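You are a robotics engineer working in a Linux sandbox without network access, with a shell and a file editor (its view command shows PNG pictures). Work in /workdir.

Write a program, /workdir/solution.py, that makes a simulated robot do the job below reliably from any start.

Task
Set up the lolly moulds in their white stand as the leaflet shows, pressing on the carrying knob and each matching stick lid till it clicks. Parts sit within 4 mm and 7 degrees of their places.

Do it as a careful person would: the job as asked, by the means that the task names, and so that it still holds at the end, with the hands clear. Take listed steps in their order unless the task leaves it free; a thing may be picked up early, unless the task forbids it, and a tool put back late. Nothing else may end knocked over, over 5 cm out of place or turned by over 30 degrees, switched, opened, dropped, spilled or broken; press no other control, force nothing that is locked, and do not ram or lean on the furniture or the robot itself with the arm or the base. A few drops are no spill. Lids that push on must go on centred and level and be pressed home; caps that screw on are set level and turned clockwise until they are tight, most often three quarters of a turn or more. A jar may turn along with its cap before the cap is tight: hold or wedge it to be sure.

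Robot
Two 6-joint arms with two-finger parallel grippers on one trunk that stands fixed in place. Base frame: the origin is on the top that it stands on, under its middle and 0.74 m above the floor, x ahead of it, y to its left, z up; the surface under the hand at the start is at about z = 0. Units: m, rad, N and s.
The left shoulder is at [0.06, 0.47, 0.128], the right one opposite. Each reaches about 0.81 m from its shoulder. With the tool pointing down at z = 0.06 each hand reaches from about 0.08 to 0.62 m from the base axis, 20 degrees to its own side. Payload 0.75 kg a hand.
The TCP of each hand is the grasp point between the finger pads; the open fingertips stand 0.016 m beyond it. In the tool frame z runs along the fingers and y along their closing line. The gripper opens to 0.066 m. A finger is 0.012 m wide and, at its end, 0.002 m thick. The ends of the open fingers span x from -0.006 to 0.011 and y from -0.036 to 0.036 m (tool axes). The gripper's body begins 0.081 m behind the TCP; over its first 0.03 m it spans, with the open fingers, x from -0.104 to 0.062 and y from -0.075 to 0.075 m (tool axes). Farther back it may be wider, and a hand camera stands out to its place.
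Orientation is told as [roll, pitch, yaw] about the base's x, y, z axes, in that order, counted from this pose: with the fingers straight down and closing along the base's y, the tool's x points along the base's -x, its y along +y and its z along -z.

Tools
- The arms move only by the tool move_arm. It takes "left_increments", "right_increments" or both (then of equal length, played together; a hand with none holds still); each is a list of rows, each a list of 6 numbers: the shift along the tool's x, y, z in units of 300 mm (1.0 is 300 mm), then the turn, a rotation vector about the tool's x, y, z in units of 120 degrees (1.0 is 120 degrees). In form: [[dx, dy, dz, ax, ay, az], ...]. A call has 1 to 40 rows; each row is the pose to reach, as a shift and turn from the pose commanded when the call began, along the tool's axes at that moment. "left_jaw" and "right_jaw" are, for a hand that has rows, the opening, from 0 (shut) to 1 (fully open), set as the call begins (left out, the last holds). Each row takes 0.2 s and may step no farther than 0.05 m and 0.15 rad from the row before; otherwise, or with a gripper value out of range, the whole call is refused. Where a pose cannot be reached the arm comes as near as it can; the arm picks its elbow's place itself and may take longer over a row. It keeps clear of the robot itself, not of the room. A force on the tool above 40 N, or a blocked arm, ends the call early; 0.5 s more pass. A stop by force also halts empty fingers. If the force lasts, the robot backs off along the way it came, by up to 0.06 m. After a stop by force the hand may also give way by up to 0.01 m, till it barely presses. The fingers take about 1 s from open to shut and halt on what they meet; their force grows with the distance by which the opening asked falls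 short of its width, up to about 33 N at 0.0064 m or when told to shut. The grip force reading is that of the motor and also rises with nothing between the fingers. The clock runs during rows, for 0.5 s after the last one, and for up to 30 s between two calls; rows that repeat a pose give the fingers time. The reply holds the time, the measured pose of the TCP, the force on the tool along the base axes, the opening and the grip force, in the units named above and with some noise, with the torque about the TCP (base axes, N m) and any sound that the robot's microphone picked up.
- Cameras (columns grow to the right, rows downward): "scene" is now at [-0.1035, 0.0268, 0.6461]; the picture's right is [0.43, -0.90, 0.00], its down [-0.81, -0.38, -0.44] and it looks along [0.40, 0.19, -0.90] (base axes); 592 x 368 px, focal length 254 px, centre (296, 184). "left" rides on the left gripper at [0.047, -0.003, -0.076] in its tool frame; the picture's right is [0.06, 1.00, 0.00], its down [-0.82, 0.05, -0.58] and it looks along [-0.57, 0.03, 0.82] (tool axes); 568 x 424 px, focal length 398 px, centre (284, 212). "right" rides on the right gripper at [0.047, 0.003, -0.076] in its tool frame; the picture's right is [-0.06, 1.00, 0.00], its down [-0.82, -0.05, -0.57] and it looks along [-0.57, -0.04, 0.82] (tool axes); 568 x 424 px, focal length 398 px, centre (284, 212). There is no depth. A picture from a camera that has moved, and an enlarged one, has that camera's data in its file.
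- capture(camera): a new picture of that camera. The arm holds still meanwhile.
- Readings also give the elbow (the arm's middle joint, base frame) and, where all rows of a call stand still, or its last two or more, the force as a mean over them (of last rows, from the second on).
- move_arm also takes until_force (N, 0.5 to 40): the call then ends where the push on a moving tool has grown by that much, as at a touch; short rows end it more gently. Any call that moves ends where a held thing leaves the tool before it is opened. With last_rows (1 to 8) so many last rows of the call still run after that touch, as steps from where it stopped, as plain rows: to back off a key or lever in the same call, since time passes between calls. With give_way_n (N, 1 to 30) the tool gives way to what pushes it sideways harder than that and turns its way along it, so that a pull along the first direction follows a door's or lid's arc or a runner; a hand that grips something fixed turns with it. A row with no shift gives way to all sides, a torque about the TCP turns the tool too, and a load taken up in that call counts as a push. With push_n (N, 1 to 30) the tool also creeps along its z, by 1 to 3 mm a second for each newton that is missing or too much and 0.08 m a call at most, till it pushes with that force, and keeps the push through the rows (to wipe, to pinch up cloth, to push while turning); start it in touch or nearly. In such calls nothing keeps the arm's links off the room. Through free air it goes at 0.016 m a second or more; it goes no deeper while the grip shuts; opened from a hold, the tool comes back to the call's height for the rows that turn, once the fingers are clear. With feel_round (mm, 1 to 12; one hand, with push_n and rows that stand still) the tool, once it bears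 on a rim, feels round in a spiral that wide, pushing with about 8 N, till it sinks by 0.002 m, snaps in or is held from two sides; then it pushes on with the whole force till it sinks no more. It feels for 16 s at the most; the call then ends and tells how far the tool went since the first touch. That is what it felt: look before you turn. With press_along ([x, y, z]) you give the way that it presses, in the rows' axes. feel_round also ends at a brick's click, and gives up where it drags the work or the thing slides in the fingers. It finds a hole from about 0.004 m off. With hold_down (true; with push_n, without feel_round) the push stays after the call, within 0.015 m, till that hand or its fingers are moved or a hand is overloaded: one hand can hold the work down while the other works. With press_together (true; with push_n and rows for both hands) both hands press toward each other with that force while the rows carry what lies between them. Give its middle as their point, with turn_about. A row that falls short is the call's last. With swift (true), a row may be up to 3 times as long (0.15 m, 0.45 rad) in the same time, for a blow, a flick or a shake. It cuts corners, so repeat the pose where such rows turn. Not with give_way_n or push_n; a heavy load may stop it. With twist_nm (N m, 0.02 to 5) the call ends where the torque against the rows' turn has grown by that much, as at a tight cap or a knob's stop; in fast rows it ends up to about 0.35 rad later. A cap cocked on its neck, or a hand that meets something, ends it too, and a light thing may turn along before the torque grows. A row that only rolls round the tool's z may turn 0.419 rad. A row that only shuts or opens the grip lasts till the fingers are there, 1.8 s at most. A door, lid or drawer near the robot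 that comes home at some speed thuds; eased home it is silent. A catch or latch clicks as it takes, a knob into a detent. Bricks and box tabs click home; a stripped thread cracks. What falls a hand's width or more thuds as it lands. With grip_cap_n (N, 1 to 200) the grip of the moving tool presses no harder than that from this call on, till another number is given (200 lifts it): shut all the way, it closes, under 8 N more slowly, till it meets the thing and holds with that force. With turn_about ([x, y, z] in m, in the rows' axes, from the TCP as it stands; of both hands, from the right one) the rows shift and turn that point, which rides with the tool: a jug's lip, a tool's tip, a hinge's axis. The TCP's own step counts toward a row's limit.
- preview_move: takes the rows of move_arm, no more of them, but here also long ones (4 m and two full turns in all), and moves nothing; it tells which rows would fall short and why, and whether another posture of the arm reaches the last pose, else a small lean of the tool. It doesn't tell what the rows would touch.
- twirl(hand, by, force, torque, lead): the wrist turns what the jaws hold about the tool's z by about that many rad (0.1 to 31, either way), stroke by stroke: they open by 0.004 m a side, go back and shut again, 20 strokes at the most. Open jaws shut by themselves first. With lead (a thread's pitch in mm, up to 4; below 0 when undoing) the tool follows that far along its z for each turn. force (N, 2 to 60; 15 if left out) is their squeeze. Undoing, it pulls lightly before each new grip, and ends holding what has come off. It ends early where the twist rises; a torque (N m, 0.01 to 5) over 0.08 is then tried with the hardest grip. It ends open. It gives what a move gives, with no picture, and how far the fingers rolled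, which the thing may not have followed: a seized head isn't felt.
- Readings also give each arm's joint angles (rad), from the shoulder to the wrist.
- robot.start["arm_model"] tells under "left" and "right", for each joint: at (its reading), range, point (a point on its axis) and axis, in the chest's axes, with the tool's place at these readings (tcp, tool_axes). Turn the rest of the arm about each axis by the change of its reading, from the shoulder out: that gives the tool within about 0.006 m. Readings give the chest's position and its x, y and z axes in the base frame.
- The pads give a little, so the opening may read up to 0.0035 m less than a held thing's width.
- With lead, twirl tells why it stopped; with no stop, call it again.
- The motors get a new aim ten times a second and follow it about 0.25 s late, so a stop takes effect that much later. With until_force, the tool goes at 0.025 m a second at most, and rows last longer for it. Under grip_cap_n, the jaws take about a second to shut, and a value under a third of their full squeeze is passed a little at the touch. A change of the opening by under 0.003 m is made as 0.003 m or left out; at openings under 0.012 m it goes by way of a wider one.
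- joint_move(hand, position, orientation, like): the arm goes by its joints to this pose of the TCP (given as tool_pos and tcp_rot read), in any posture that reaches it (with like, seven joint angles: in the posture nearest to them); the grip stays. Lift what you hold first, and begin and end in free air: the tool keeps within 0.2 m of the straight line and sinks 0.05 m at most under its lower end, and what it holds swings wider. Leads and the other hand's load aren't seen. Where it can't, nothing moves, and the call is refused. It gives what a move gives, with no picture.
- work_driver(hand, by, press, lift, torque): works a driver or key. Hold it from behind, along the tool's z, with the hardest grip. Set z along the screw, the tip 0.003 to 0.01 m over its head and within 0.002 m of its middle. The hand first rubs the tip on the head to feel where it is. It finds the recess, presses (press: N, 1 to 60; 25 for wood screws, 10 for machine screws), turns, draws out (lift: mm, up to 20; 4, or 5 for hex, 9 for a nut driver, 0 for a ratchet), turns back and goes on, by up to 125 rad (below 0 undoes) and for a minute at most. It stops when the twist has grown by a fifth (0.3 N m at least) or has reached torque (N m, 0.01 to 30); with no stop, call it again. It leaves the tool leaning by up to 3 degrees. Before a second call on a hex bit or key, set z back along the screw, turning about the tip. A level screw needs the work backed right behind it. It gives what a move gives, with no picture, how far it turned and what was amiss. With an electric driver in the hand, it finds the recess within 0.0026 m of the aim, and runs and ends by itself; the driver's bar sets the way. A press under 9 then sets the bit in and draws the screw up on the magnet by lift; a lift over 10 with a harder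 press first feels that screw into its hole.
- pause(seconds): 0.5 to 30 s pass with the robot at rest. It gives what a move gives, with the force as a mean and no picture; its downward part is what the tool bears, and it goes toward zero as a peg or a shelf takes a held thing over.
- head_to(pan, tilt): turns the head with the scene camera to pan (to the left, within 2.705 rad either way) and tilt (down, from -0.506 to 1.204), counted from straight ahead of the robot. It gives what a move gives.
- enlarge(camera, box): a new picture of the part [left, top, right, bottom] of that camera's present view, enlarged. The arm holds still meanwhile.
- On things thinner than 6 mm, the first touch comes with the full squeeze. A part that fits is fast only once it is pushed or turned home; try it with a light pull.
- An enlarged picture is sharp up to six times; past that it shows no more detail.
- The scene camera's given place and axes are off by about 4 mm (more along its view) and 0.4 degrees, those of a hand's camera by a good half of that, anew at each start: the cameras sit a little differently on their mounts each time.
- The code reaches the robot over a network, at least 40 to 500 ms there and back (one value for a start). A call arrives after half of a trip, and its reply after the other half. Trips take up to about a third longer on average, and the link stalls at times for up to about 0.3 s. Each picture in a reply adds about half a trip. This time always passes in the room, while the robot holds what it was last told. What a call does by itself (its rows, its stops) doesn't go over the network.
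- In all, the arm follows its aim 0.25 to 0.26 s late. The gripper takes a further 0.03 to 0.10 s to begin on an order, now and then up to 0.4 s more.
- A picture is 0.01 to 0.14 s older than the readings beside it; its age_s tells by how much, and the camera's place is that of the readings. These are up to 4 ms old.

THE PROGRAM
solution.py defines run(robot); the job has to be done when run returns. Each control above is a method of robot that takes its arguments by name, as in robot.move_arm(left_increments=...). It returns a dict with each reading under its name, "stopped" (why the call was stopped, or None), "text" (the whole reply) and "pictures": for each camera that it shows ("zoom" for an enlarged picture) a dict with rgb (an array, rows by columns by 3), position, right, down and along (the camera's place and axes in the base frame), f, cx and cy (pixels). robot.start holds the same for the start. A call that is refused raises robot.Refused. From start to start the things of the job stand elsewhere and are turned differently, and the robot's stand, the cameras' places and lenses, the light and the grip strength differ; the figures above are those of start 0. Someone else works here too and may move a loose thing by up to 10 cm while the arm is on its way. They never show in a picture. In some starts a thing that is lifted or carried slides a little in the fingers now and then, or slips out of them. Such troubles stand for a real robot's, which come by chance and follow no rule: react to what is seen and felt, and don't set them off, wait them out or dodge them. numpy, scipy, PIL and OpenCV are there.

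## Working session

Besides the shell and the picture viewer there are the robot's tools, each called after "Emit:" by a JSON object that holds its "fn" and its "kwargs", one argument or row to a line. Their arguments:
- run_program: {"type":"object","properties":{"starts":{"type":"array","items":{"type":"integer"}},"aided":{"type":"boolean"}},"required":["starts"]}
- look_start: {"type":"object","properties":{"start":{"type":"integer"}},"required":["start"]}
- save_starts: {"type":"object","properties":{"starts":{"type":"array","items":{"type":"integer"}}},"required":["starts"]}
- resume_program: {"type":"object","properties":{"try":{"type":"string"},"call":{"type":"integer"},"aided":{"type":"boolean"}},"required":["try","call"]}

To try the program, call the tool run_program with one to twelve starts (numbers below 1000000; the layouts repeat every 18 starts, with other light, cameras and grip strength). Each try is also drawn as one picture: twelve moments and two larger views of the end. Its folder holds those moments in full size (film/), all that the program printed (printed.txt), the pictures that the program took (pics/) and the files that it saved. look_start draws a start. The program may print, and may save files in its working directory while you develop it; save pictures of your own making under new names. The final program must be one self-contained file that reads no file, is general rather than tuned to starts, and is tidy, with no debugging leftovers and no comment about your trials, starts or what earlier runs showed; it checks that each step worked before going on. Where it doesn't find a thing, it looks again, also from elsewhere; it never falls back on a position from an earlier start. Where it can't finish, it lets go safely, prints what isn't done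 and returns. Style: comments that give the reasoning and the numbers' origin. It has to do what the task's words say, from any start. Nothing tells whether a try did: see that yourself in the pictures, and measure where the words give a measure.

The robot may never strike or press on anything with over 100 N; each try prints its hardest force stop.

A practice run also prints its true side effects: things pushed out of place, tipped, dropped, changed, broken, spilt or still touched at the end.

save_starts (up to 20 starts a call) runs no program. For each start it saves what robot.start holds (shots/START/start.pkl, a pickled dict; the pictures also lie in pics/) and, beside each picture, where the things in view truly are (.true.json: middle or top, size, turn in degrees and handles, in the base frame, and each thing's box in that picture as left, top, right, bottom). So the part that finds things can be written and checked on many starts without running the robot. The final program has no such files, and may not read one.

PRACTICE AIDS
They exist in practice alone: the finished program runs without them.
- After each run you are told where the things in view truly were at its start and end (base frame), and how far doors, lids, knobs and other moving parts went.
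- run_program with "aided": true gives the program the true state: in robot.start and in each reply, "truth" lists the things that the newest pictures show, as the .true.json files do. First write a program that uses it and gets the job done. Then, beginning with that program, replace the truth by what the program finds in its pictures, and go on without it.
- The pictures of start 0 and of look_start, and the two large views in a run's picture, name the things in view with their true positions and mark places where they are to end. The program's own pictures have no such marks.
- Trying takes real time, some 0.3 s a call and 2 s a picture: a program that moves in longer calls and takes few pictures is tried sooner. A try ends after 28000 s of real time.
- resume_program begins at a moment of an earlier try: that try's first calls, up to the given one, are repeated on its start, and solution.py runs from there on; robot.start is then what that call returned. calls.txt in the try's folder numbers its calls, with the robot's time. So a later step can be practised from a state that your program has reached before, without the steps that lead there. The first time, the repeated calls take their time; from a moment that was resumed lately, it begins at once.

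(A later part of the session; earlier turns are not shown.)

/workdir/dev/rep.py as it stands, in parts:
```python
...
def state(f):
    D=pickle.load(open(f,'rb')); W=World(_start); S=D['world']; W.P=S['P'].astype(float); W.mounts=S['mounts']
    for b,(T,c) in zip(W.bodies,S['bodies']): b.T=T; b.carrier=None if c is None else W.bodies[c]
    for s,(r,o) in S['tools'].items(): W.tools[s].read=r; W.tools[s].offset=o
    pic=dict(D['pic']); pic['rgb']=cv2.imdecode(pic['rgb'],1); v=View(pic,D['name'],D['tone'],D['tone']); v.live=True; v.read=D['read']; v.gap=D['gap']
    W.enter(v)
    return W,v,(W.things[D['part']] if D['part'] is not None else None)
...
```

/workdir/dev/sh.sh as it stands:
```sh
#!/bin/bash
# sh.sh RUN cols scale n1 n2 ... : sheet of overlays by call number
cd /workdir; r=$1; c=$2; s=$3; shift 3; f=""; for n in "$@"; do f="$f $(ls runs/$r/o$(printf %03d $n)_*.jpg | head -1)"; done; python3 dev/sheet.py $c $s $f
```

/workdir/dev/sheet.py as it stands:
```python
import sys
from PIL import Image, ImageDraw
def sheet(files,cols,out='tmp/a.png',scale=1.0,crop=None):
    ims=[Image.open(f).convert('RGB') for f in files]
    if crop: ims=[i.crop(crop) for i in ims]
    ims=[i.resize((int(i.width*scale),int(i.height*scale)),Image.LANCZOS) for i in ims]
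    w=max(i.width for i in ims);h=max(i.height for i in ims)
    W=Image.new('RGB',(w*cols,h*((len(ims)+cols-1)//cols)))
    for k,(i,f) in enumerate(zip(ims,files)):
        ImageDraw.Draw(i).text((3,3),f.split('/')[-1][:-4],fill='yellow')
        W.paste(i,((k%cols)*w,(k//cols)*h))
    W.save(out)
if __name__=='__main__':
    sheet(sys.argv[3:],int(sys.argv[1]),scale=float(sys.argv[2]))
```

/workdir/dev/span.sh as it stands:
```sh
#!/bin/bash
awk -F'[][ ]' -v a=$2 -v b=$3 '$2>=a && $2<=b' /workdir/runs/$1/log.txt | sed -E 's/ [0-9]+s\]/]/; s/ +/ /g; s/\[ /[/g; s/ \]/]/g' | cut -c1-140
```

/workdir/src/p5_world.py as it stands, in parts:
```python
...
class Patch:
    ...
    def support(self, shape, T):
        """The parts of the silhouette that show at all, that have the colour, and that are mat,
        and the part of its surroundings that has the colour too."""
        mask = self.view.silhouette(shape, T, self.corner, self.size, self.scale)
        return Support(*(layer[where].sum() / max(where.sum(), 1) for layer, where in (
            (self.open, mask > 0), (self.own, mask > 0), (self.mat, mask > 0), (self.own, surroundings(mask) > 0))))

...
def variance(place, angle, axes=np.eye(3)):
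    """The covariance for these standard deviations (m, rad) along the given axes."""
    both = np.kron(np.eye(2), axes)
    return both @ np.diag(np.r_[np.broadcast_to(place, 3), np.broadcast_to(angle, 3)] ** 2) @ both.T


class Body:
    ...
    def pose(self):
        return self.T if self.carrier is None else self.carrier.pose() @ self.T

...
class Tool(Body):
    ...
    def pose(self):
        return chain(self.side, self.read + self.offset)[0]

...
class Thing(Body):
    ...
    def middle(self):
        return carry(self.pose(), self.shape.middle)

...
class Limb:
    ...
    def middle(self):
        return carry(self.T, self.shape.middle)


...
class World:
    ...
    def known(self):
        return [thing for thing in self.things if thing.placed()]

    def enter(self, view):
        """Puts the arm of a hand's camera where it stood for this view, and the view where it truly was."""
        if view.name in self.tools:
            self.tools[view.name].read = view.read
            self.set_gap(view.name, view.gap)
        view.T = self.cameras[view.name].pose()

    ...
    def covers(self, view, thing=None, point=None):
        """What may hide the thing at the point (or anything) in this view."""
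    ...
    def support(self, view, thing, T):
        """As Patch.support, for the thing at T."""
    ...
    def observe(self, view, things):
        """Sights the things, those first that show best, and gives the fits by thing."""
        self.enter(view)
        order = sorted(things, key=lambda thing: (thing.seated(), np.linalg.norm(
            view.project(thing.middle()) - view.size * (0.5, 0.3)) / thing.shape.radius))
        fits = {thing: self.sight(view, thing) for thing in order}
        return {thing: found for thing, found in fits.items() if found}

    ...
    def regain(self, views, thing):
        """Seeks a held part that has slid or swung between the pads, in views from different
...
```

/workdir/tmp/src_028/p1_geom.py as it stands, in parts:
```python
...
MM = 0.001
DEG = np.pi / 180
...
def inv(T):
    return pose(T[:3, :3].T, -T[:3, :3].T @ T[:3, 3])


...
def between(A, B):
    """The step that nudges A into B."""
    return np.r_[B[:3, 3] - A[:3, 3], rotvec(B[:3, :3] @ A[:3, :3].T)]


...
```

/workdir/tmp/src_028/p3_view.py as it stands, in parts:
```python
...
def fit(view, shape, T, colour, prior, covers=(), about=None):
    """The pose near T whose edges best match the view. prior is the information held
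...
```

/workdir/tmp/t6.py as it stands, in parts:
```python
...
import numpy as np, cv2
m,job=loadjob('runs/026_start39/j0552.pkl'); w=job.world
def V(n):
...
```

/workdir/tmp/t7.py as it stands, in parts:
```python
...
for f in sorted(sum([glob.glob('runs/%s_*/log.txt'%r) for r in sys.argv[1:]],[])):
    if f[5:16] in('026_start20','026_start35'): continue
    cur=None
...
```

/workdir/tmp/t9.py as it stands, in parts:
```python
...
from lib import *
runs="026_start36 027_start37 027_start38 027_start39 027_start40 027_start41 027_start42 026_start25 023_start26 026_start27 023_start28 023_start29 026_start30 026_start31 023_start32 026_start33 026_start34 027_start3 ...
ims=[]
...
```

View /workdir/tmp/a.png

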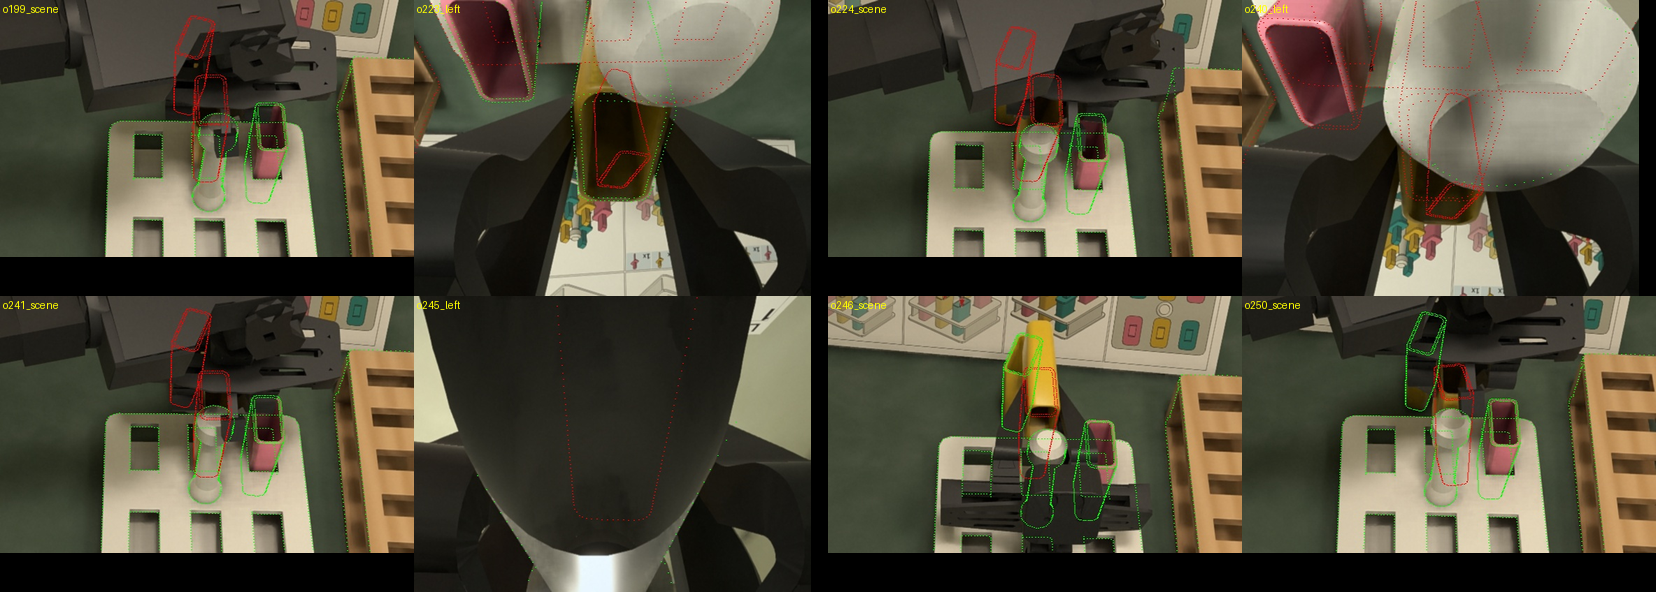

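```bash
cd /workdir; export OMP_NUM_THREADS=1; cat > tmp/t8.py <<'E'
import sys,re,glob,os; sys.path[:0]=['dev']
from rep import *
def views_for(run,n):
    fs=[f'runs/{run}/s{k:03d}.pkl' for k in (n-1,n)]
    W,v2,part=state(fs[1])
    vs=[v2]
    if os.path.exists(fs[0]):
        W1,v1,_=state(fs[0]); vs=[v1,v2]
    W.enter(v2); W.observe(v2,W.known())
    return W,vs,part
cases=[('026_start20',n) for n in (191,300,347,352,502,584,638,751,947,1161,1607,1772,1779,1906)]+[('026_start25',407),('026_start30',205),('026_start30',212),('026_start30',361),('026_start30',443),('026_start39',552),('028_start50',789),('028_start52',441),('028_start48',241),('028_start48',246),('028_start48',250),('027_start38',59)]
for run,n in cases:
    W,vs,part=views_for(run,n)
    def sup():
        out=[]
        for v in vs:
            W.enter(v); s=W.support(v,part,part.pose()); f=fit(v,part.shape,part.pose(),part.colour,np.linalg.inv(variance(1*MM,1*DEG)),W.covers(v,part,part.middle())); out.append(f'{s.shown:.2f}/{s.own:.2f} {f.seen*1000:3.0f}mm {f.share:.2f}')
        return ' ; '.join(out)
    a=sup(); T0=part.T.copy(); r=W.regain(vs,part); b=between(T0,part.T)
    print(run[2:].replace('_start','/'),n,part.kind.name[0],a,'|',int(r),'%2.0f %2.0f'%(np.linalg.norm(b[:3])*1000,np.linalg.norm(b[3:])/DEG),'|',sup())
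E
python3 tmp/t8.py
```

```text
6/20 191 m 0.88/0.88 119mm 0.52 ; 0.71/0.70 214mm 0.72 | 1 48 38 | 0.96/0.94 436mm 0.99 ; 0.87/0.84 274mm 0.91
6/20 300 m 0.91/0.87 180mm 0.46 ; 0.16/0.15   0mm 0.00 | 1 10  6 | 0.90/0.85 244mm 0.65 ; 0.13/0.12   0mm 0.00
6/20 347 m 0.91/0.74 280mm 0.69 ; 0.18/0.00   0mm 0.00 | 1 11 13 | 0.94/0.79 266mm 0.60 ; 0.11/0.00   0mm 0.00
6/20 352 m 0.90/0.74 284mm 0.69 ; 0.52/0.40 108mm 0.40 | 1 24  1 | 0.50/0.40 132mm 0.77 ; 0.37/0.36  98mm 0.61
6/20 502 m 0.81/0.78  93mm 0.37 ; 0.43/0.40   0mm 0.00 | 1 33 35 | 0.78/0.75 294mm 0.85 ; 0.47/0.45  21mm 1.00
6/20 584 m 0.68/0.61 165mm 0.75 ; 0.50/0.48  48mm 0.43 | 1 22 21 | 0.54/0.50 189mm 0.98 ; 0.56/0.53  82mm 0.43
6/20 638 m 0.93/0.77 160mm 0.45 ; 0.56/0.53  60mm 0.31 | 1 126 96 | 0.22/0.18 102mm 0.79 ; 0.42/0.41   6mm 0.05
6/20 751 m 0.63/0.58 147mm 0.53 ; 0.49/0.48  33mm 0.32 | 1 25 25 | 0.56/0.52 180mm 0.98 ; 0.54/0.52  56mm 0.58
6/20 947 m 0.97/0.96 180mm 0.51 ; 0.32/0.29  87mm 0.43 | 1 16  3 | 0.95/0.90 375mm 0.92 ; 0.43/0.41 160mm 0.72
6/20 1161 m 0.95/0.94 165mm 0.49 ; 0.28/0.22  57mm 0.25 | 1 21  1 | 0.95/0.92 378mm 0.92 ; 0.38/0.34 116mm 0.49
6/20 1607 m 0.92/0.91 189mm 0.51 ; 0.32/0.26  33mm 0.22 | 1 18 16 | 0.92/0.88 249mm 0.63 ; 0.34/0.31  92mm 0.70
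6/20 1772 m 0.77/0.72 146mm 0.49 ; 0.71/0.60  34mm 0.13 | 1 39 38 | 0.53/0.52 119mm 0.98 ; 0.81/0.75 174mm 0.85
6/20 1779 m 0.42/0.40  52mm 0.45 ; 0.27/0.18  22mm 0.12 | 1 25 20 | 0.50/0.45 138mm 0.92 ; 0.36/0.27 114mm 0.67
6/20 1906 m 0.94/0.75 200mm 0.49 ; 0.73/0.51  21mm 0.08 | 1 29 26 | 0.98/0.91 402mm 0.96 ; 0.66/0.63 237mm 0.83
6/25 407 m 0.85/0.83 189mm 0.57 ; 0.54/0.52  70mm 0.29 | 1 39 41 | 0.71/0.68 150mm 0.93 ; 0.75/0.72 340mm 0.98
6/30 205 m 0.90/0.88 112mm 0.49 ; 0.23/0.22   0mm 0.00 | 1 45 36 | 0.92/0.89 324mm 0.88 ; 0.23/0.21  15mm 0.71
6/30 212 m 0.99/0.92 174mm 0.40 ; 0.12/0.09   0mm 0.00 | 1 21 20 | 0.99/0.92 363mm 0.82 ; 0.10/0.09   0mm 0.00
6/30 361 m 0.81/0.75 102mm 0.36 ; 0.61/0.59  48mm 0.62 | 1 45 39 | 0.52/0.50 110mm 0.94 ; 0.58/0.57  86mm 0.93
6/30 443 m 0.78/0.77 168mm 0.51 ; 0.88/0.77 200mm 0.65 | 1 18 18 | 0.91/0.87 312mm 0.87 ; 0.84/0.75 222mm 0.65
6/39 552 l 0.44/0.19  15mm 0.16 ; 0.47/0.00  14mm 0.06 | 1 63 88 | 0.52/0.48 129mm 1.00 ; 0.32/0.30  78mm 0.95
8/50 789 l 0.25/0.23  74mm 0.54 ; 0.71/0.52  45mm 0.17 | 1 12 25 | 0.34/0.32 134mm 0.96 ; 0.90/0.84 303mm 0.97
8/52 441 l 0.61/0.56  99mm 0.76 ; 0.77/0.60  33mm 0.28 | 1 10 15 | 0.61/0.54  92mm 0.98 ; 0.67/0.62 104mm 0.82
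8/48 241 m 0.11/0.09  18mm 0.23 ; 0.02/0.02   0mm 0.00 | 1 97 86 | 0.07/0.05  66mm 0.98 ; 0.01/0.01   0mm 0.00
8/48 246 m 0.31/0.00   0mm 0.00 ; 0.56/0.46 143mm 0.52 | 1 95 70 | 0.59/0.00   0mm 0.00 ; 0.99/0.84 273mm 0.70
8/48 250 m 0.40/0.27  74mm 0.34 ; 0.14/0.12  24mm 0.23 | 1 40 32 | 0.76/0.54 168mm 0.60 ; 0.19/0.17  39mm 0.81
7/38 59 k 1.00/0.99 153mm 0.62 ; 0.28/0.27  36mm 1.00 | 1 50 33 | 0.97/0.96 106mm 0.57 ; 0.57/0.55  88mm 1.00
```

```bash
cd /workdir; dev/span.sh 028_start50 319 440 | grep -v " mv " | cut -c1-150 | grep -v "False \[0. 0"; dev/sh.sh 028_start50 4 0.7 $(ls runs/028_start50/o3[3-9]* | sed 's/.*o\([0-9]*\)_.*/\1/' | sed -n '3,4p;7,8p;13,16p')
```

```text
[319] look scene 14 S yellow mould: 0.96 [0.5 0.3 0.1][0.4 -0.5 0.1]
[319] teal mould piL(z76 w24 a45 c5.7 out2) [636. 437. 42.]
[322] look left 1 teal mould: 0.94 [0.3 1.2 -0.2][0.3 -0.9 1.]
[324] look left 1 teal mould: 1.00 [-0.1 0.2 -0.][0.2 -0.3 0.4]
[328] jaws l 0 -> 22.6
[330] look left 1 teal mould: 0.87 [-3.8 0.1 -6.3][0.5 -5.8 -0.4]
[330] teal mould puL(z74 w24 a51 c5.8 s24) [628. 473. 92.]
[332] look left 6 S teal mould: 0.92 [0.3 -0.5 -0.3][0.1 -0.1 0.4]
[334] look left 6 S teal mould: 0.96 [0.1 -0.1 0.2][-0.1 -0. 0.2]
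[335] look scene 7 S teal mould: unseen
[337] look left 7 S teal mould: 0.76 [0. -0.3 -0.1][0.2 -0.1 0.1]
[338] look scene 7 S teal mould: unseen
[345] DIP False [5.3 3.2 6.7] -> [2.6 4. -1.6] n 5 F [-1.7 2.5 7.3]
[349] SINK False [0. -4.3 -2.2] -> [-1. -4.8 -2.8] n 1 at [0.3 -5.3 42.4] tilt [1.6 2.5] yaw 1.9 F [1.1 3.2 18.8]
[351] look left 7 S teal mould: 0.80 [-0.2 0.7 -1.][-0. -0.5 -0.6]
[352] look scene 7 S teal mould: unseen
[354] look left 6 S teal mould: 0.67 [-0.2 -0.3 -0.9][0.3 -0.6 0.]
[355] look scene 8 S teal mould: 0.66 [0.5 -3.8 1.2][1.6 0.9 2.1]
[357] look left 5 S teal mould: 0.90 [0.2 0.1 0.][-0. 0.1 -0.1]
[358] look scene 8 S teal mould: 0.76 MOVED [6. 3.2 11.9][-2.4 8.7 -1.2]
[362] DIP False [1.3 2.7 6.5] -> [2.1 3.1 -1.8] n 3 F [-2.3 2.9 3.]
[366] SINK False [-5.1 -1.7 -2.4] -> [-5.3 -1.9 -2.7] n 1 at [-5.4 -2. 42.8] tilt [1.2 -4.8] yaw 0.2 F [-6.1 7.4 20.5]
[368] look left 6 S teal mould: 0.87 [-2.7 0.2 -3.9][0.5 -3.1 -0.5]
[369] look scene 7 S teal mould: unseen
[371] look left 6 S teal mould: 0.92 [-4.2 0.2 -7.2][-0. -5.7 -0.1]
[372] look scene 8 S teal mould: 0.70 MOVED [5.3 0.5 9.4][0.4 7.7 -1.2]
[374] look left 6 S teal mould: 0.99 [1.3 0.5 0.][-0.6 0.3 0.3]
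[375] look scene 8 S teal mould: 0.84 [0.3 0.7 -0.1][-0.4 0.1 -0.1]
[382] DIP False [5.5 4.3 6.6] -> [1.5 3.7 -2.6] n 3 F [-2.4 3.4 7.5]
[386] SINK False [-2. -4.9 -2.7] -> [-1.4 -5.4 -3.1] n 1 at [1. -5.6 41.7] tilt [0.7 2.6] yaw 1.1 F [-1.4 5. 21.8]
[388] look left 5 S teal mould: 0.88 [-0.1 -0. 0.5][-0.1 0.4 0.1]
[389] look scene 8 S teal mould: 0.46 [6.2 -0. 6.8][-0.3 6.6 0.3]
[391] look left 6 S teal mould: 0.91 [-0.1 -0. -0.][-0.1 -0. 0.2]
[392] look scene 8 S teal mould: 0.55 [0. -0.7 -0.6][0.1 -0.1 0.6]
[394] look left 6 S teal mould: 0.85 [-0.3 -0.1 0.][-0. -0.1 0.1]
[395] look scene 8 S teal mould: 0.46 [0.8 -0.1 0.5][-0.1 0.6 0.1]
[403] DIP False [1.9 3.4 5.3] -> [2. 5.8 -2.5] n 4 F [-1.4 0.8 6.8]
[407] SINK False [-5. -2.1 -3.3] -> [-5.2 -2.2 -3.5] n 1 at [-5.6 -2.1 42.3] tilt [1.6 -5.6] yaw 0.7 F [-5.3 6.5 22.4]
[409] look left 6 S teal mould: 0.94 [0.3 0. 0.2][0. 0.3 -0.1]
[410] look scene 8 S teal mould: 0.47 [-0.1 0.5 -0.4][-0.2 -0.1 -0.3]
[412] look left 6 S teal mould: 0.93 [0.4 0. 0.4][-0. 0.3 -0.]
[413] look scene 8 S teal mould: 0.71 [-0.2 0.3 -0.5][-0. -0.2 -0.3]
[415] look left 6 S teal mould: 0.94 [0.1 0.1 0.2][-0.1 0.1 0.]
[416] look scene 8 S teal mould: 0.82 [-0. 0.4 -0.2][-0.2 -0.1 -0.1]
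[422] DIP False [4.3 2.1 5.3] -> [1.2 1.6 -3.5] n 4 F [-2. 6.2 9.8]
[425] SINK False [-1.6 -1.8 -3.7] -> [-1.8 -2.3 -3.8] n 1 at [1.6 -2.5 41.9] tilt [2.2 4.] yaw 0.7 F [-1.1 4.4 13.4]
[427] look left 5 S teal mould: 0.92 [1.4 0.1 1.6][-0.1 1.5 0.1]
[428] look scene 7 S teal mould: unseen
[430] look left 6 S teal mould: 0.98 [2.2 0.1 1.9][-0. 2.1 -0.]
[431] look scene 7 S teal mould: unseen
[431] SETBACK the teal mould doesn't find its opening
[432] jaws l 0 -> 22.3
[434] look left 6 S teal mould: 0.96 [0.3 0. 0.3][-0. 0.3 0.1]
[434] teal mould puL(z74 w24 a32 c7.7 s12) [171. 206. 111.]
[436] look left 7 S teal mould: 0.97 [1. 0.1 0.7][-0. 0.9 -0.1]
[438] look left 6 S teal mould: 0.98 [0.7 0. 0.4][-0. 0.6 -0.]
[439] look scene 8 S teal mould: 0.53 [-1.5 -0.7 -1.1][0.3 -1.3 0.4]
```

View /workdir/tmp/a.png

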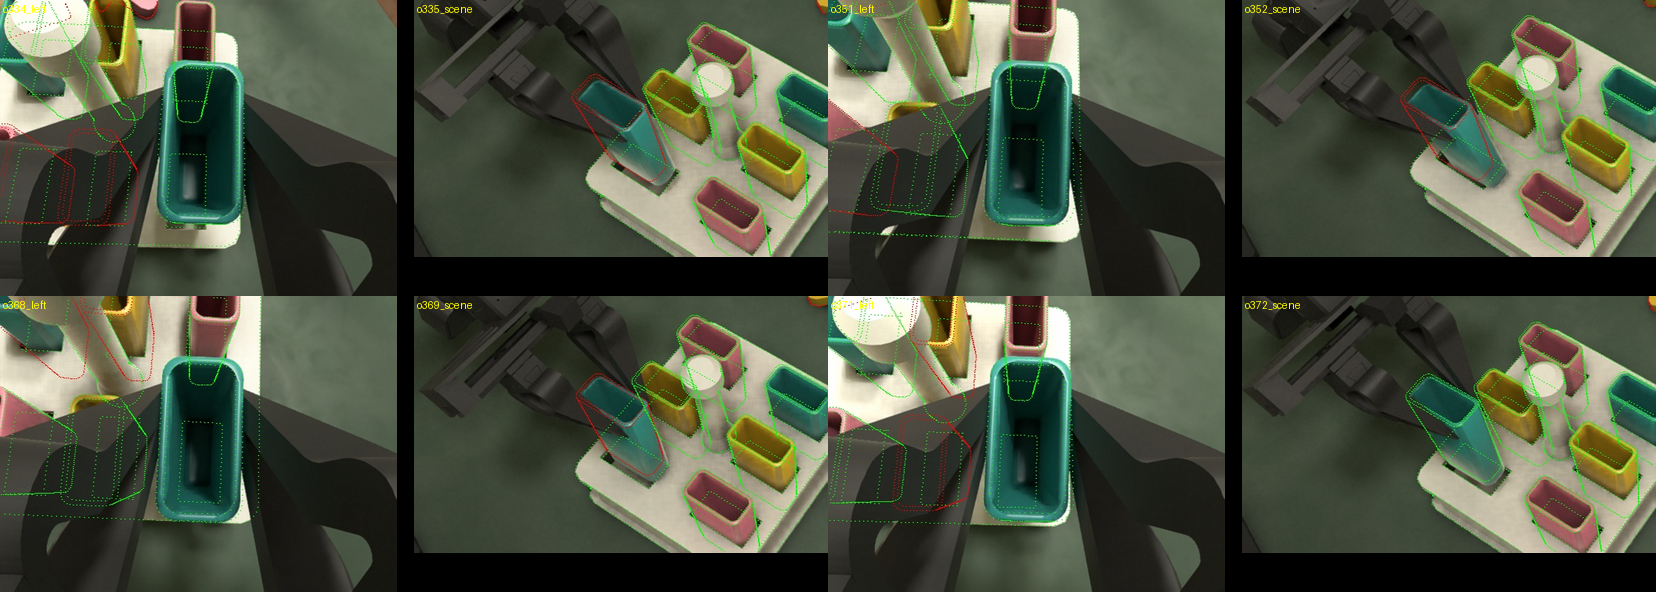

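```bash
cd /workdir; wc -l src/*.py; cat src/p7_plan.py
```

```text
   184 src/p1_geom.py
   123 src/p2_shapes.py
   199 src/p3_view.py
    63 src/p4_kin.py
   466 src/p5_world.py
   224 src/p6_space.py
   398 src/p7_plan.py
   213 src/p8_arm.py
   621 src/p9_job.py
  2491 total


# --------------------------------------------------------------------------------------
# Planning: which hand takes a part where, whether it changes hands, and how it goes in
# --------------------------------------------------------------------------------------

LEAST_ROOM = 2 * MM
LOOK_BACKS = (0.09, 0.06)  # how far back along the fingers a pick begins; the second if reach is short
HAND_BACK = 0.07           # the same for a handover


class Grip:
    """G: the tool's pose in the part's axes. width: of the part between the pads. final: the
    fingers hold the part's upper end, so that it can go in. point: the place between the pads."""

    def __init__(self, G, width, cost=0.0, final=False, point=None):
        self.G, self.width, self.cost, self.final, self.point = G, width, cost, final, point

    def gap(self, spare=24 * MM):
        return round(min(self.width + spare, FULL_GAP), 3)


def grips_at(point, closing, width, depth, slants, cost=0.0, final=False, approach=-Z):
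    """Grips on a point of a part (mm), with the fingertips reaching depth past it. A slant is
    an angle about the closing line, counted from the given approach."""
    found, point = [], np.array(point) * MM
    for slant, flip in itertools.product(slants, (1, -1)):
        z = turn(closing, slant * DEG)[:3, :3] @ approach
        R = np.c_[np.cross(flip * closing, z), flip * closing, z]
        # The middle of the pads lies 2 mm off the tool's axis, towards the camera.
        G = pose(R, point - R @ (2 * MM, 0, FINGERTIP - depth * MM))
        skew = abs((slant + 45) % 90 - 45)
        found.append(Grip(G, width * MM, cost + skew / 45, final and abs(slant) <= 45, point))
    return found


ALONG = range(-45, 46, 15)
ACROSS = [sign * 90 + slant for sign in (1, -1) for slant in ALONG]
ENDWISE = np.arange(-5, 6) * 22.5
GRIPS = {
    lid_kind: grips_at((0, 0, 19), X, 11.4, 12, ALONG, final=True)                 # the handle's faces
    + grips_at((0, 0, 24), Y, 19.5, 12, ALONG, 0.6, final=True)                    # its edges
    + grips_at((0, 0, 26), Y, 20, 6, ACROSS, 0.6) + grips_at((0, 0, 26), Y, 20, 2, ACROSS, 1.2)
    + grips_at((0, 0, -27), Y, 10.6, 10, ACROSS) + grips_at((0, 0, -42), Y, 10.6, 10, ACROSS, 0.5)
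    + grips_at((0, 18, -1.7), Z, 10.5, 3, ENDWISE, 0.8, approach=-Y)               # plate and plug, at either end
    + grips_at((0, -18, -1.7), Z, 10.5, 3, ENDWISE, 0.8, approach=Y)
    + grips_at((0, 0, 1.7), Y, 54, 9, (-105, -90, -75, 75, 90, 105), 1.5),         # the plate from end to end
    mould_kind: sum((grips_at((0, y, 77), X, 24, 12, ALONG, abs(y) / 30, final=True) for y in (0, -9, 9)), [])
    + grips_at((0, 0, 77), Y, 48, 12, ALONG, 0.4, final=True)
    + grips_at((0, 0, 25), X, 21.5, 12, ACROSS, 0.5) + grips_at((0, 0, 25), Y, 46, 6, ACROSS, 0.5)
    + grips_at((0, 0, 60), X, 23, 12, ACROSS, 0.8) + grips_at((0, 0, 60), Y, 47, 6, ACROSS, 0.8),
    knob_kind: grips_at((0, 0, 92), Y, 28, 10, ALONG, final=True)                  # the head
    + sum((grips_at((0, 0, z), Y, width, depth, ACROSS, cost + (9 - depth) / 5) for depth in (9, 4)
           for z, width, cost in ((38, 18.5, 0), (24, 19.5, 0.4), (54, 17.5, 0.4), (68, 16.7, 0.8))), []),
}


def spins(part):
    """The turns about its own axis that leave a part looking the same."""
    return [turn(Z, angle) for angle in np.arange(0, 2 * np.pi, np.pi / (6 if part.kind is knob_kind else 1))]


def strain(q):
    """The cost of a posture: a stretched arm sags and sticks most, and limits leave no room."""
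    return 3 * max(0, 0.95 - q[2]) + 2 * max(0, abs(q[5]) - 2.6) + 0.2 * abs(q[3])


def tightness(room):
    return 5 * max(0, 1 - room / (12 * MM)) ** 2


class Step:
    """One step of a plan: the hand 'side' picks, takes over or puts in, with this grip."""

    def __init__(self, action, side, grip, cost, **details):
        self.action, self.side, self.grip, self.cost = action, side, grip, cost
        self.__dict__.update(details)


def way_out(world, part, side, T, gap, far):
    """Tool poses that lead the part from the grasp T to free air, or None. A standing part
    rises straight; one that lies under something is first drawn out sideways."""
    held, stands = carry(inv(T) @ part.pose(), part.kind.skin), part.pose()[2, 2] > 0.8
    if stands:
        sunk = part.kind is lid_kind or part.pose()[2, 3] > FLOOR_Z / 2
        ways, far, ignore = [[shift(0, 0, 0.075 if sunk else 0.03) @ T]], 0.04, (part, world.holder, world.stand)
    else:
        ways = [[]] + [[nudged(T, np.r_[out * np.cos(a), out * np.sin(a), rise, 0, 0, yaw * DEG])]
                       for out, yaw in ((0.012, 0), (0.025, 0), (0.012, 30), (0.012, -30), (0.04, 0), (0.025, 30),
                                        (0.025, -30), (0.06, 0), (0.02, 60), (0.02, -60))
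                       for rise in (0.01, 0.025) for a in np.arange(8) * np.pi / 4]
        ignore = (part,)
    least = min(clearance(world, carry(T, held), ignore) - 1 * MM, 2 * MM)
    for way in ways:
        way = way + [back((way or [T])[-1], far)]
        legs = [straight(side, A, B, 0.012) for A, B in zip([T] + way, way)]
        if all(legs):
            stops = sum(legs, [])
            if (all(clearance(world, carry(chain(side, q)[0], held), ignore) > least for q in stops)
                    and all(arm_clearance(world, side, q, gap, (part,)) > LEAST_ROOM / 2 for q in stops[::2])):
                return way
    return None


def pick_choices(part):
    """Picks that an arm can reach, unchecked. The hand may lean a little from square to a
    lying part, which then rolls to suit the pads."""
    P = part.pose()
    lies = P[2, 2] < 0.8
    turned = [LEVEL]
    if part.kind is knob_kind:
        turned = [turn(Z, np.arctan2(P[2, 1], P[2, 0]))] if lies else spins(part)
    for grip, spin in itertools.product(GRIPS[part.kind], turned):
        pivot = Y if abs(grip.G[2, 1]) > 0.5 else Z
        for lean in (0, -12, 12, -24, 24, -36, 36) if lies and grip.width < 0.03 else (0,):
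            G = spin @ shift(*grip.point) @ turn(pivot, lean * DEG) @ shift(*-grip.point) @ grip.G
            slant = np.arccos(np.clip(-P[2] @ G[:, 2], -1, 1))
            for side in SHOULDER if slant < 62 * DEG else ():
                q = reach(side, P @ G)
                if q is not None:
                    # The round knob doesn't mind; a lid's flat stick may flip out of the pads.
                    lean_cost = abs(lean) / 40 if part.kind is knob_kind else (lean / 11) ** 2
                    yield Step("pick", side, grip, grip.cost + strain(q) + slant + lean_cost, G=G)


def check_pick(world, part, step):
    """Adds the cost of the surroundings to a pick; False if they rule it out."""
    T, best = part.pose() @ step.G, None
    for spare, cost in ((24 * MM, 0), (14 * MM, 0.7)):
        gap = step.grip.gap(spare)
        room = arm_clearance(world, step.side, reach(step.side, T), gap, (part,))
        if room < LEAST_ROOM or part.shape.clearance(part.pose(), carry(T, hand_points(gap)), ROOMY) < LEAST_ROOM:
            continue
        for far in LOOK_BACKS:
            way = straight(step.side, T, back(T, far), 0.023)
            rooms = [arm_clearance(world, step.side, q, gap, (part,)) for q in way] if way else [0]
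            if min(rooms) > LEAST_ROOM and rooms[-1] > 3 * LEAST_ROOM:
                option = cost + tightness(min(room, *rooms)) + 20 * (LOOK_BACKS[0] - far), gap, far
                best = min(best or option, option)
                break
        if best and best[0] < 0.7:
            break
    if best is None:
        return False
    cost, step.gap, step.far = best
    step.out = way_out(world, part, step.side, T, step.grip.width, step.far)
    step.cost += cost + 0.5 * len(step.out or ())
    return step.out is not None


# How far above its seat a part hovers with its lower end 15 to 25 mm over the opening.
HOVER = {knob_kind: 0.035, mould_kind: 0.064, lid_kind: 0.072}


def put_in(world, part, side, grip, seat):
    """The best way to put the part in with this grip, or None."""
    best = None
    for spin in spins(part) if grip.final and angle_between(grip.G[:3, 2], -Z) < 52 * DEG else ():
        # Beside the knob there may be no room to follow a mould right down; it then slides the rest.
        for short in (0, 0.012, 0.024) if part.kind is mould_kind else (0,):
            T = shift(0, 0, short) @ seat @ spin @ grip.G
            q = reach(side, T)
            if q is None or (best and strain(q) + 100 * short >= best.cost - grip.cost):
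                continue
            ways = [straight(side, T, shift(0, 0, HOVER[part.kind] - short) @ T), straight(side, T, back(T, 0.06))]
            if None in ways:
                continue
            room = min(arm_clearance(world, side, p, grip.gap(14 * MM), (part,)) for p in [q] + sum(ways, []))
            cost = grip.cost + strain(ways[0][-1]) + 100 * short + tightness(room) + angle_between(T[:3, 2], -Z)
            cost += 3 * (part.kind is lid_kind and abs(grip.G[1, 1]) > 0.7)  # held by its edges, a lid swings aside
            # The hand's camera should look down at the stand, but not straight into a mould.
            eye = world.cameras[side].T
            cost += 4 * max(0, angle_between(T[:3, :3] @ eye[:3, 2], -Z) - 55 * DEG)
            cost += part.kind is mould_kind and np.abs(carry(grip.G, eye[:3, 3])[:2]).max() < 32 * MM
            if room > 1.5 * LEAST_ROOM and (best is None or cost < best.cost):
                best = Step("put", side, grip, cost, spin=spin, short=short)
    return best


def hands_clear(giver, taker, margin=8 * MM):
    """Can the taker come in and the giver leave, the part being where both grips have it?"""
    for a, b in ((giver, taker), (taker, giver)):
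        shape, points = hand_shape(a.gap()), hand_points(b.gap())
        if any(shape.clearance(a.G, carry(back(b.G, away), points), ROOMY) < margin for away in (0, 0.03, HAND_BACK)):
            return False
    return True


def meeting(world, part, side, giver, taker):
    """The best pose of the part for the hand 'side' to take it over, with its cost, or None.
    The two hands come down on it from their own sides, about equally steeply."""
    grips = {side: taker, OTHER[side]: giver}
    left, right = grips["left"].G[:3, 2], grips["right"].G[:3, 2]
    if not 55 * DEG < angle_between(left, right) < 150 * DEG or not hands_clear(giver, taker):
        return None
    down, across = unit(left + right), unit(right - left)
    level = pose(np.array([np.cross(across, -down), across, -down]))
    middle = (giver.G[:3, 3] + taker.G[:3, 3]) / 2
    options = []
    for (x, z), pitch, yaw in itertools.product(((0.27, 0.19), (0.2, 0.19), (0.27, 0.25)), (0, -20, 20), (0, 20, -20)):
        P = shift(x, 0, z) @ turn(Z, yaw * DEG) @ turn(Y, pitch * DEG) @ level @ shift(*-middle)
        qs = {hand: reach(hand, P @ grips[hand].G) for hand in grips}
        if all(q is not None for q in qs.values()):
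            options.append((sum(map(strain, qs.values())) + z + (abs(pitch) + abs(yaw)) / 100, P, qs))
    for cost, P, qs in sorted(options, key=lambda option: option[0]):
        ways = {hand: straight(hand, P @ grip.G, back(P @ grip.G, HAND_BACK)) for hand, grip in grips.items()}
        if (all(ways.values()) and clearance(world, carry(P, part.kind.skin), (part,)) >= ROOMY
                and all(arm_clearance(world, hand, q, FULL_GAP, (part,)) > 0.015
                        for hand in grips for q in (qs[hand], ways[hand][-1]))):
            return cost, P
    return None


HANDOVER_COST, LAYING_COST = 3.0, 12.0


def endings_for(world, part, seat, *held):
    """By (side, grip), the step that would put the part in, or None."""
    endings = {}
    for side, grip in [*itertools.product(SHOULDER, GRIPS[part.kind]), *held]:
        step = endings[side, grip] = put_in(world, part, side, grip, seat.pose())
        if step:
            step.cost += seat.grudge(side, grip)
    return endings


def plan(world, part, endings, held=None):
    """The cheapest steps from where the part lies, or from held = (side, grip), to its seat or,
    failing that, to a free spot; None if it can't be taken. It is an A* search in which the
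    dear checks are made last."""
    cheapest = {side: min((step.cost for step in endings.values() if step and step.side == side), default=np.inf)
                for side in SHOULDER}
    queue, count, done = [], itertools.count(), set()

    def offer(spent, steps, checked):
        last = steps[-1]
        ending = endings.get((last.side, last.grip))
        to_come = 0 if last.action in ("put", "lay") else min(
            ending.cost if ending else np.inf, HANDOVER_COST + cheapest[OTHER[last.side]],
            2 * HANDOVER_COST + cheapest[last.side], LAYING_COST)
        heapq.heappush(queue, (spent + last.cost + to_come, next(count), spent, steps, checked))

    for step in [Step("hold", *held, 0)] if held else pick_choices(part):
        # Grips like one that has failed on this part are tried last.
        step.cost += sum(3.0 for side, grip in part.failed if side == step.side and not held
                         and np.allclose(grip.point, step.grip.point) and apart(grip.G, step.grip.G)[1] < 20 * DEG)
        offer(0, [step], step.action == "hold")
    while queue:
        _, _, spent, steps, checked = heapq.heappop(queue)
        last = steps[-1]
        if last.action in ("put", "lay"):
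            return steps
        if (last.side, last.grip) in done:
            continue
        if not checked:
            if last.action == "pick":
                checked = check_pick(world, part, last)
            elif found := meeting(world, part, last.side, steps[-2].grip, last.turned):
                checked, last.cost, last.place = True, last.cost + found[0], found[1]
            if checked:
                offer(spent, steps, True)
            continue
        done.add((last.side, last.grip))
        spent += last.cost
        offer(spent, steps + [endings.get((last.side, last.grip)) or Step("lay", last.side, last.grip, LAYING_COST)], True)
        side = OTHER[last.side]
        for grip in GRIPS[part.kind] if len(steps) < 3 and min(cheapest.values()) < np.inf else ():
            if ((endings.get((side, grip)) or len(steps) == 1 and grip.cost < 1.6) and (side, grip) not in done
                    and np.linalg.norm(grip.G[:3, 3] - last.grip.G[:3, 3]) > 0.015):
                for spin in spins(part)[::2 if part.kind is knob_kind else 1]:
                    turned = Grip(spin @ grip.G, grip.width)
                    offer(spent, steps + [Step("take", side, grip, HANDOVER_COST + grip.cost, turned=turned)], False)
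    return None


def laying(world, part, side):
    """A tool pose in which the held part can be let go on an open spot that both hands reach,
    as nearly at rest as its grip allows; None if there is none."""
    def crowding(spot):
        free = [clearance(world, ring(radius, 0.02, 12) + spot, (part,), 0.015) > 0 for radius in np.arange(1, 6) * 0.025]
        return np.linalg.norm(spot - (0.26, -0.05, 0)) / 0.1 - (free + [False]).index(False)

    gap = round(min(2 * world.fingers[side][1].T[1, 3] + 14 * MM, FULL_GAP), 3)
    held, ways = carry(part.T, part.kind.skin), []
    for rest, spin in itertools.product(part.kind.rests_on_mat[::2], spins(part)):
        T = rest @ spin @ inv(part.T)
        slant = angle_between(T[:3, 2], -Z)
        short = max(0, slant - 55 * DEG)  # the hand can't lie flatter, so the part tips the rest of the way
        T = turn(unit(np.cross(Z, T[:3, 2])), short) @ T
        lowest = carry(T, held)[:, 2].min()
        drop = max(2 * MM, 4 * MM + lowest - carry(T, hand_points(gap))[:, 2].min())
        if short < 60 * DEG:
            ways.append((slant + 2 * short + 100 * drop, shift(0, 0, drop - lowest) @ T))
    spots = sorted(box(np.arange(0.1, 0.5, 0.03), np.arange(-0.3, 0.42, 0.03), [0]), key=crowding)
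    options = [(0.05 * rank + cost, shift(*spot) @ T) for rank, spot in enumerate(spots[:60]) for cost, T in ways]
    for _, T in sorted(options, key=lambda option: option[0]):
        way = straight(side, back(T, LOOK_BACKS[1]), T)
        if way and all(arm_clearance(world, side, q, gap, (part,)) > 3 * LEAST_ROOM and clearance(
                world, carry(chain(side, q)[0] @ part.T, part.kind.skin), (part,)) > 0.01 for q in way):
            return T
    return None


# --------------------------------------------------------------------------------------
# The leaflet, and carrying the stand to where the hands have room
# --------------------------------------------------------------------------------------

class Seat:
    """A place to fill: T in the axes of the stand or, for a lid, of the mould in the seat below."""

    def __init__(self, stand, kind, colour, T, below=None):
        self.stand, self.kind, self.colour, self.T, self.below = stand, kind, colour, T, below
        self.part, self.searches = None, 0
        self.tried = []  # the (side, grip) of attempts to fill it

    def __str__(self):
        return f"{self.colour} {self.kind.name}"

    def suits(self, part):
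        return (part.kind, part.colour) == (self.kind, self.colour)

    def fill(self, world, part):
        """Books the part as sitting here. It looks the same whichever way round it went in."""
        self.part = part
        world.put(part, self.pose(), self.base())

    def grudge(self, side, grip):
        """The added cost of a grip like those that have been tried here in vain."""
        return sum(3.0 for hand, tried in self.tried if hand == side and apart(tried.G, grip.G)[1] < 20 * DEG)

    def base(self):
        return self.below.part if self.below and self.below.part else self.stand

    def pose(self):
        return self.base().pose() @ (self.below.T if self.below and not self.below.part else LEVEL) @ self.T

    def level(self, height=0.0):
        """The upright pose at a height over the seat."""
        return shift(*self.pose()[:3, 3] + height * Z) @ turn(Z, yaw_of(self.pose()))

    def height(self, part):
        return part.pose()[2, 3] - self.pose()[2, 3]


def leaflet_steps(stand):
    """The knob, the moulds of each row, the lids of each row. Seen from above, the colours run
    teal, yellow, pink in one row and back in the other, so either row may count as the first:
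    the one farther from the left arm does, and each row is filled from its far end."""
    def nearness(seat):
        return -np.linalg.norm(seat.pose()[:3, 3] - SHOULDER["left"])

    rows = sorted((sorted((Seat(stand, mould_kind, colour, shift(50 * MM * column * row, 43 * MM * row, FLOOR_Z))
                           for column, colour in zip((-1, 0, 1), ("teal", "yellow", "pink"))), key=nearness)
                   for row in (1, -1)), key=lambda seats: sum(map(nearness, seats)))
    lids = [[Seat(stand, lid_kind, seat.colour, shift(0, 0, MOULD_H), seat) for seat in seats] for seats in rows]
    return [[Seat(stand, knob_kind, "white", shift(0, 0, DECK_Z))]] + rows + lids


def carrying(world, move):
    """The step that carries the stand by its knob, just off the mat, by the shift 'move', or None."""
    knob, best = world.knob, None
    load = [thing for thing in world.known() if thing is world.stand or thing.seated()]
    points = np.vstack([carry(thing.pose(), thing.kind.skin) for thing in load])
    least = min(clearance(world, points, load) - 1 * MM, 6 * MM)
    if any(clearance(world, points + move * k, load) < least for k in np.linspace(0, 1, 2 + int(np.linalg.norm(move) / 0.008))[1:]):
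        return None
    for side, grip, spin in itertools.product(SHOULDER, GRIPS[knob_kind], spins(knob)):
        T = knob.pose() @ spin @ grip.G
        way = straight(side, T, shift(*move) @ T, 0.03) if grip.final else None
        if way and (best is None or grip.cost + strain(way[0]) < best.cost):
            ends = [straight(side, A, back(A, LOOK_BACKS[1]), 0.03) for A in (T, shift(*move) @ T)]
            if all(ends):
                gap = grip.gap(14 * MM)
                room = min([arm_clearance(world, side, q, gap, (knob,)) for q in [reach(side, T)] + ends[0]]
                           + [arm_clearance(world, side, q, gap, load) for q in way + ends[1]])
                cost = grip.cost + strain(way[0]) + tightness(room)
                if room > LEAST_ROOM and (best is None or cost < best.cost):
                    best = Step("carry", side, grip, cost, G=spin @ grip.G, gap=gap, move=move)
    return best


def better_places(world, seats, wanted=()):
    """Shifts of the stand as (gain, shift), best first. An upright hand is at ease from 0.30 to
    0.50 m from its shoulder; and loose parts, the wanted ones most, need 0.1 m of room."""
    places, S = np.array([seat.pose()[:2, 3] for seat in seats]), world.stand.pose()
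    loose = [thing for thing in world.known() if thing.loose()]
    middles = np.array([thing.middle() for thing in loose]).reshape(-1, 3) * (1, 1, 0) + (0, 0, DECK_Z)
    weights = np.array([6.0 if thing in wanted else 1.0 for thing in loose])

    def unease(move):
        away = np.array([np.linalg.norm(places + move[:2] - shoulder[:2], axis=1) for shoulder in SHOULDER.values()])
        stretch = np.maximum(np.abs(away - 0.4) - 0.1, 0).min(0) / 0.04
        crowd = np.maximum(0, 1 - STAND.distance(carry(inv(S), middles - move)) / 0.1)
        return (stretch ** 2).max() + weights @ crowd ** 2 + np.linalg.norm(move) / 0.08

    steps = np.arange(-0.12, 0.121, 0.02)
    return sorted(((unease(np.zeros(3)) - unease(move), move) for move in box(steps, steps, [0])
                   if 0.025 < np.linalg.norm(move) < 0.125), key=lambda option: -option[0])
```

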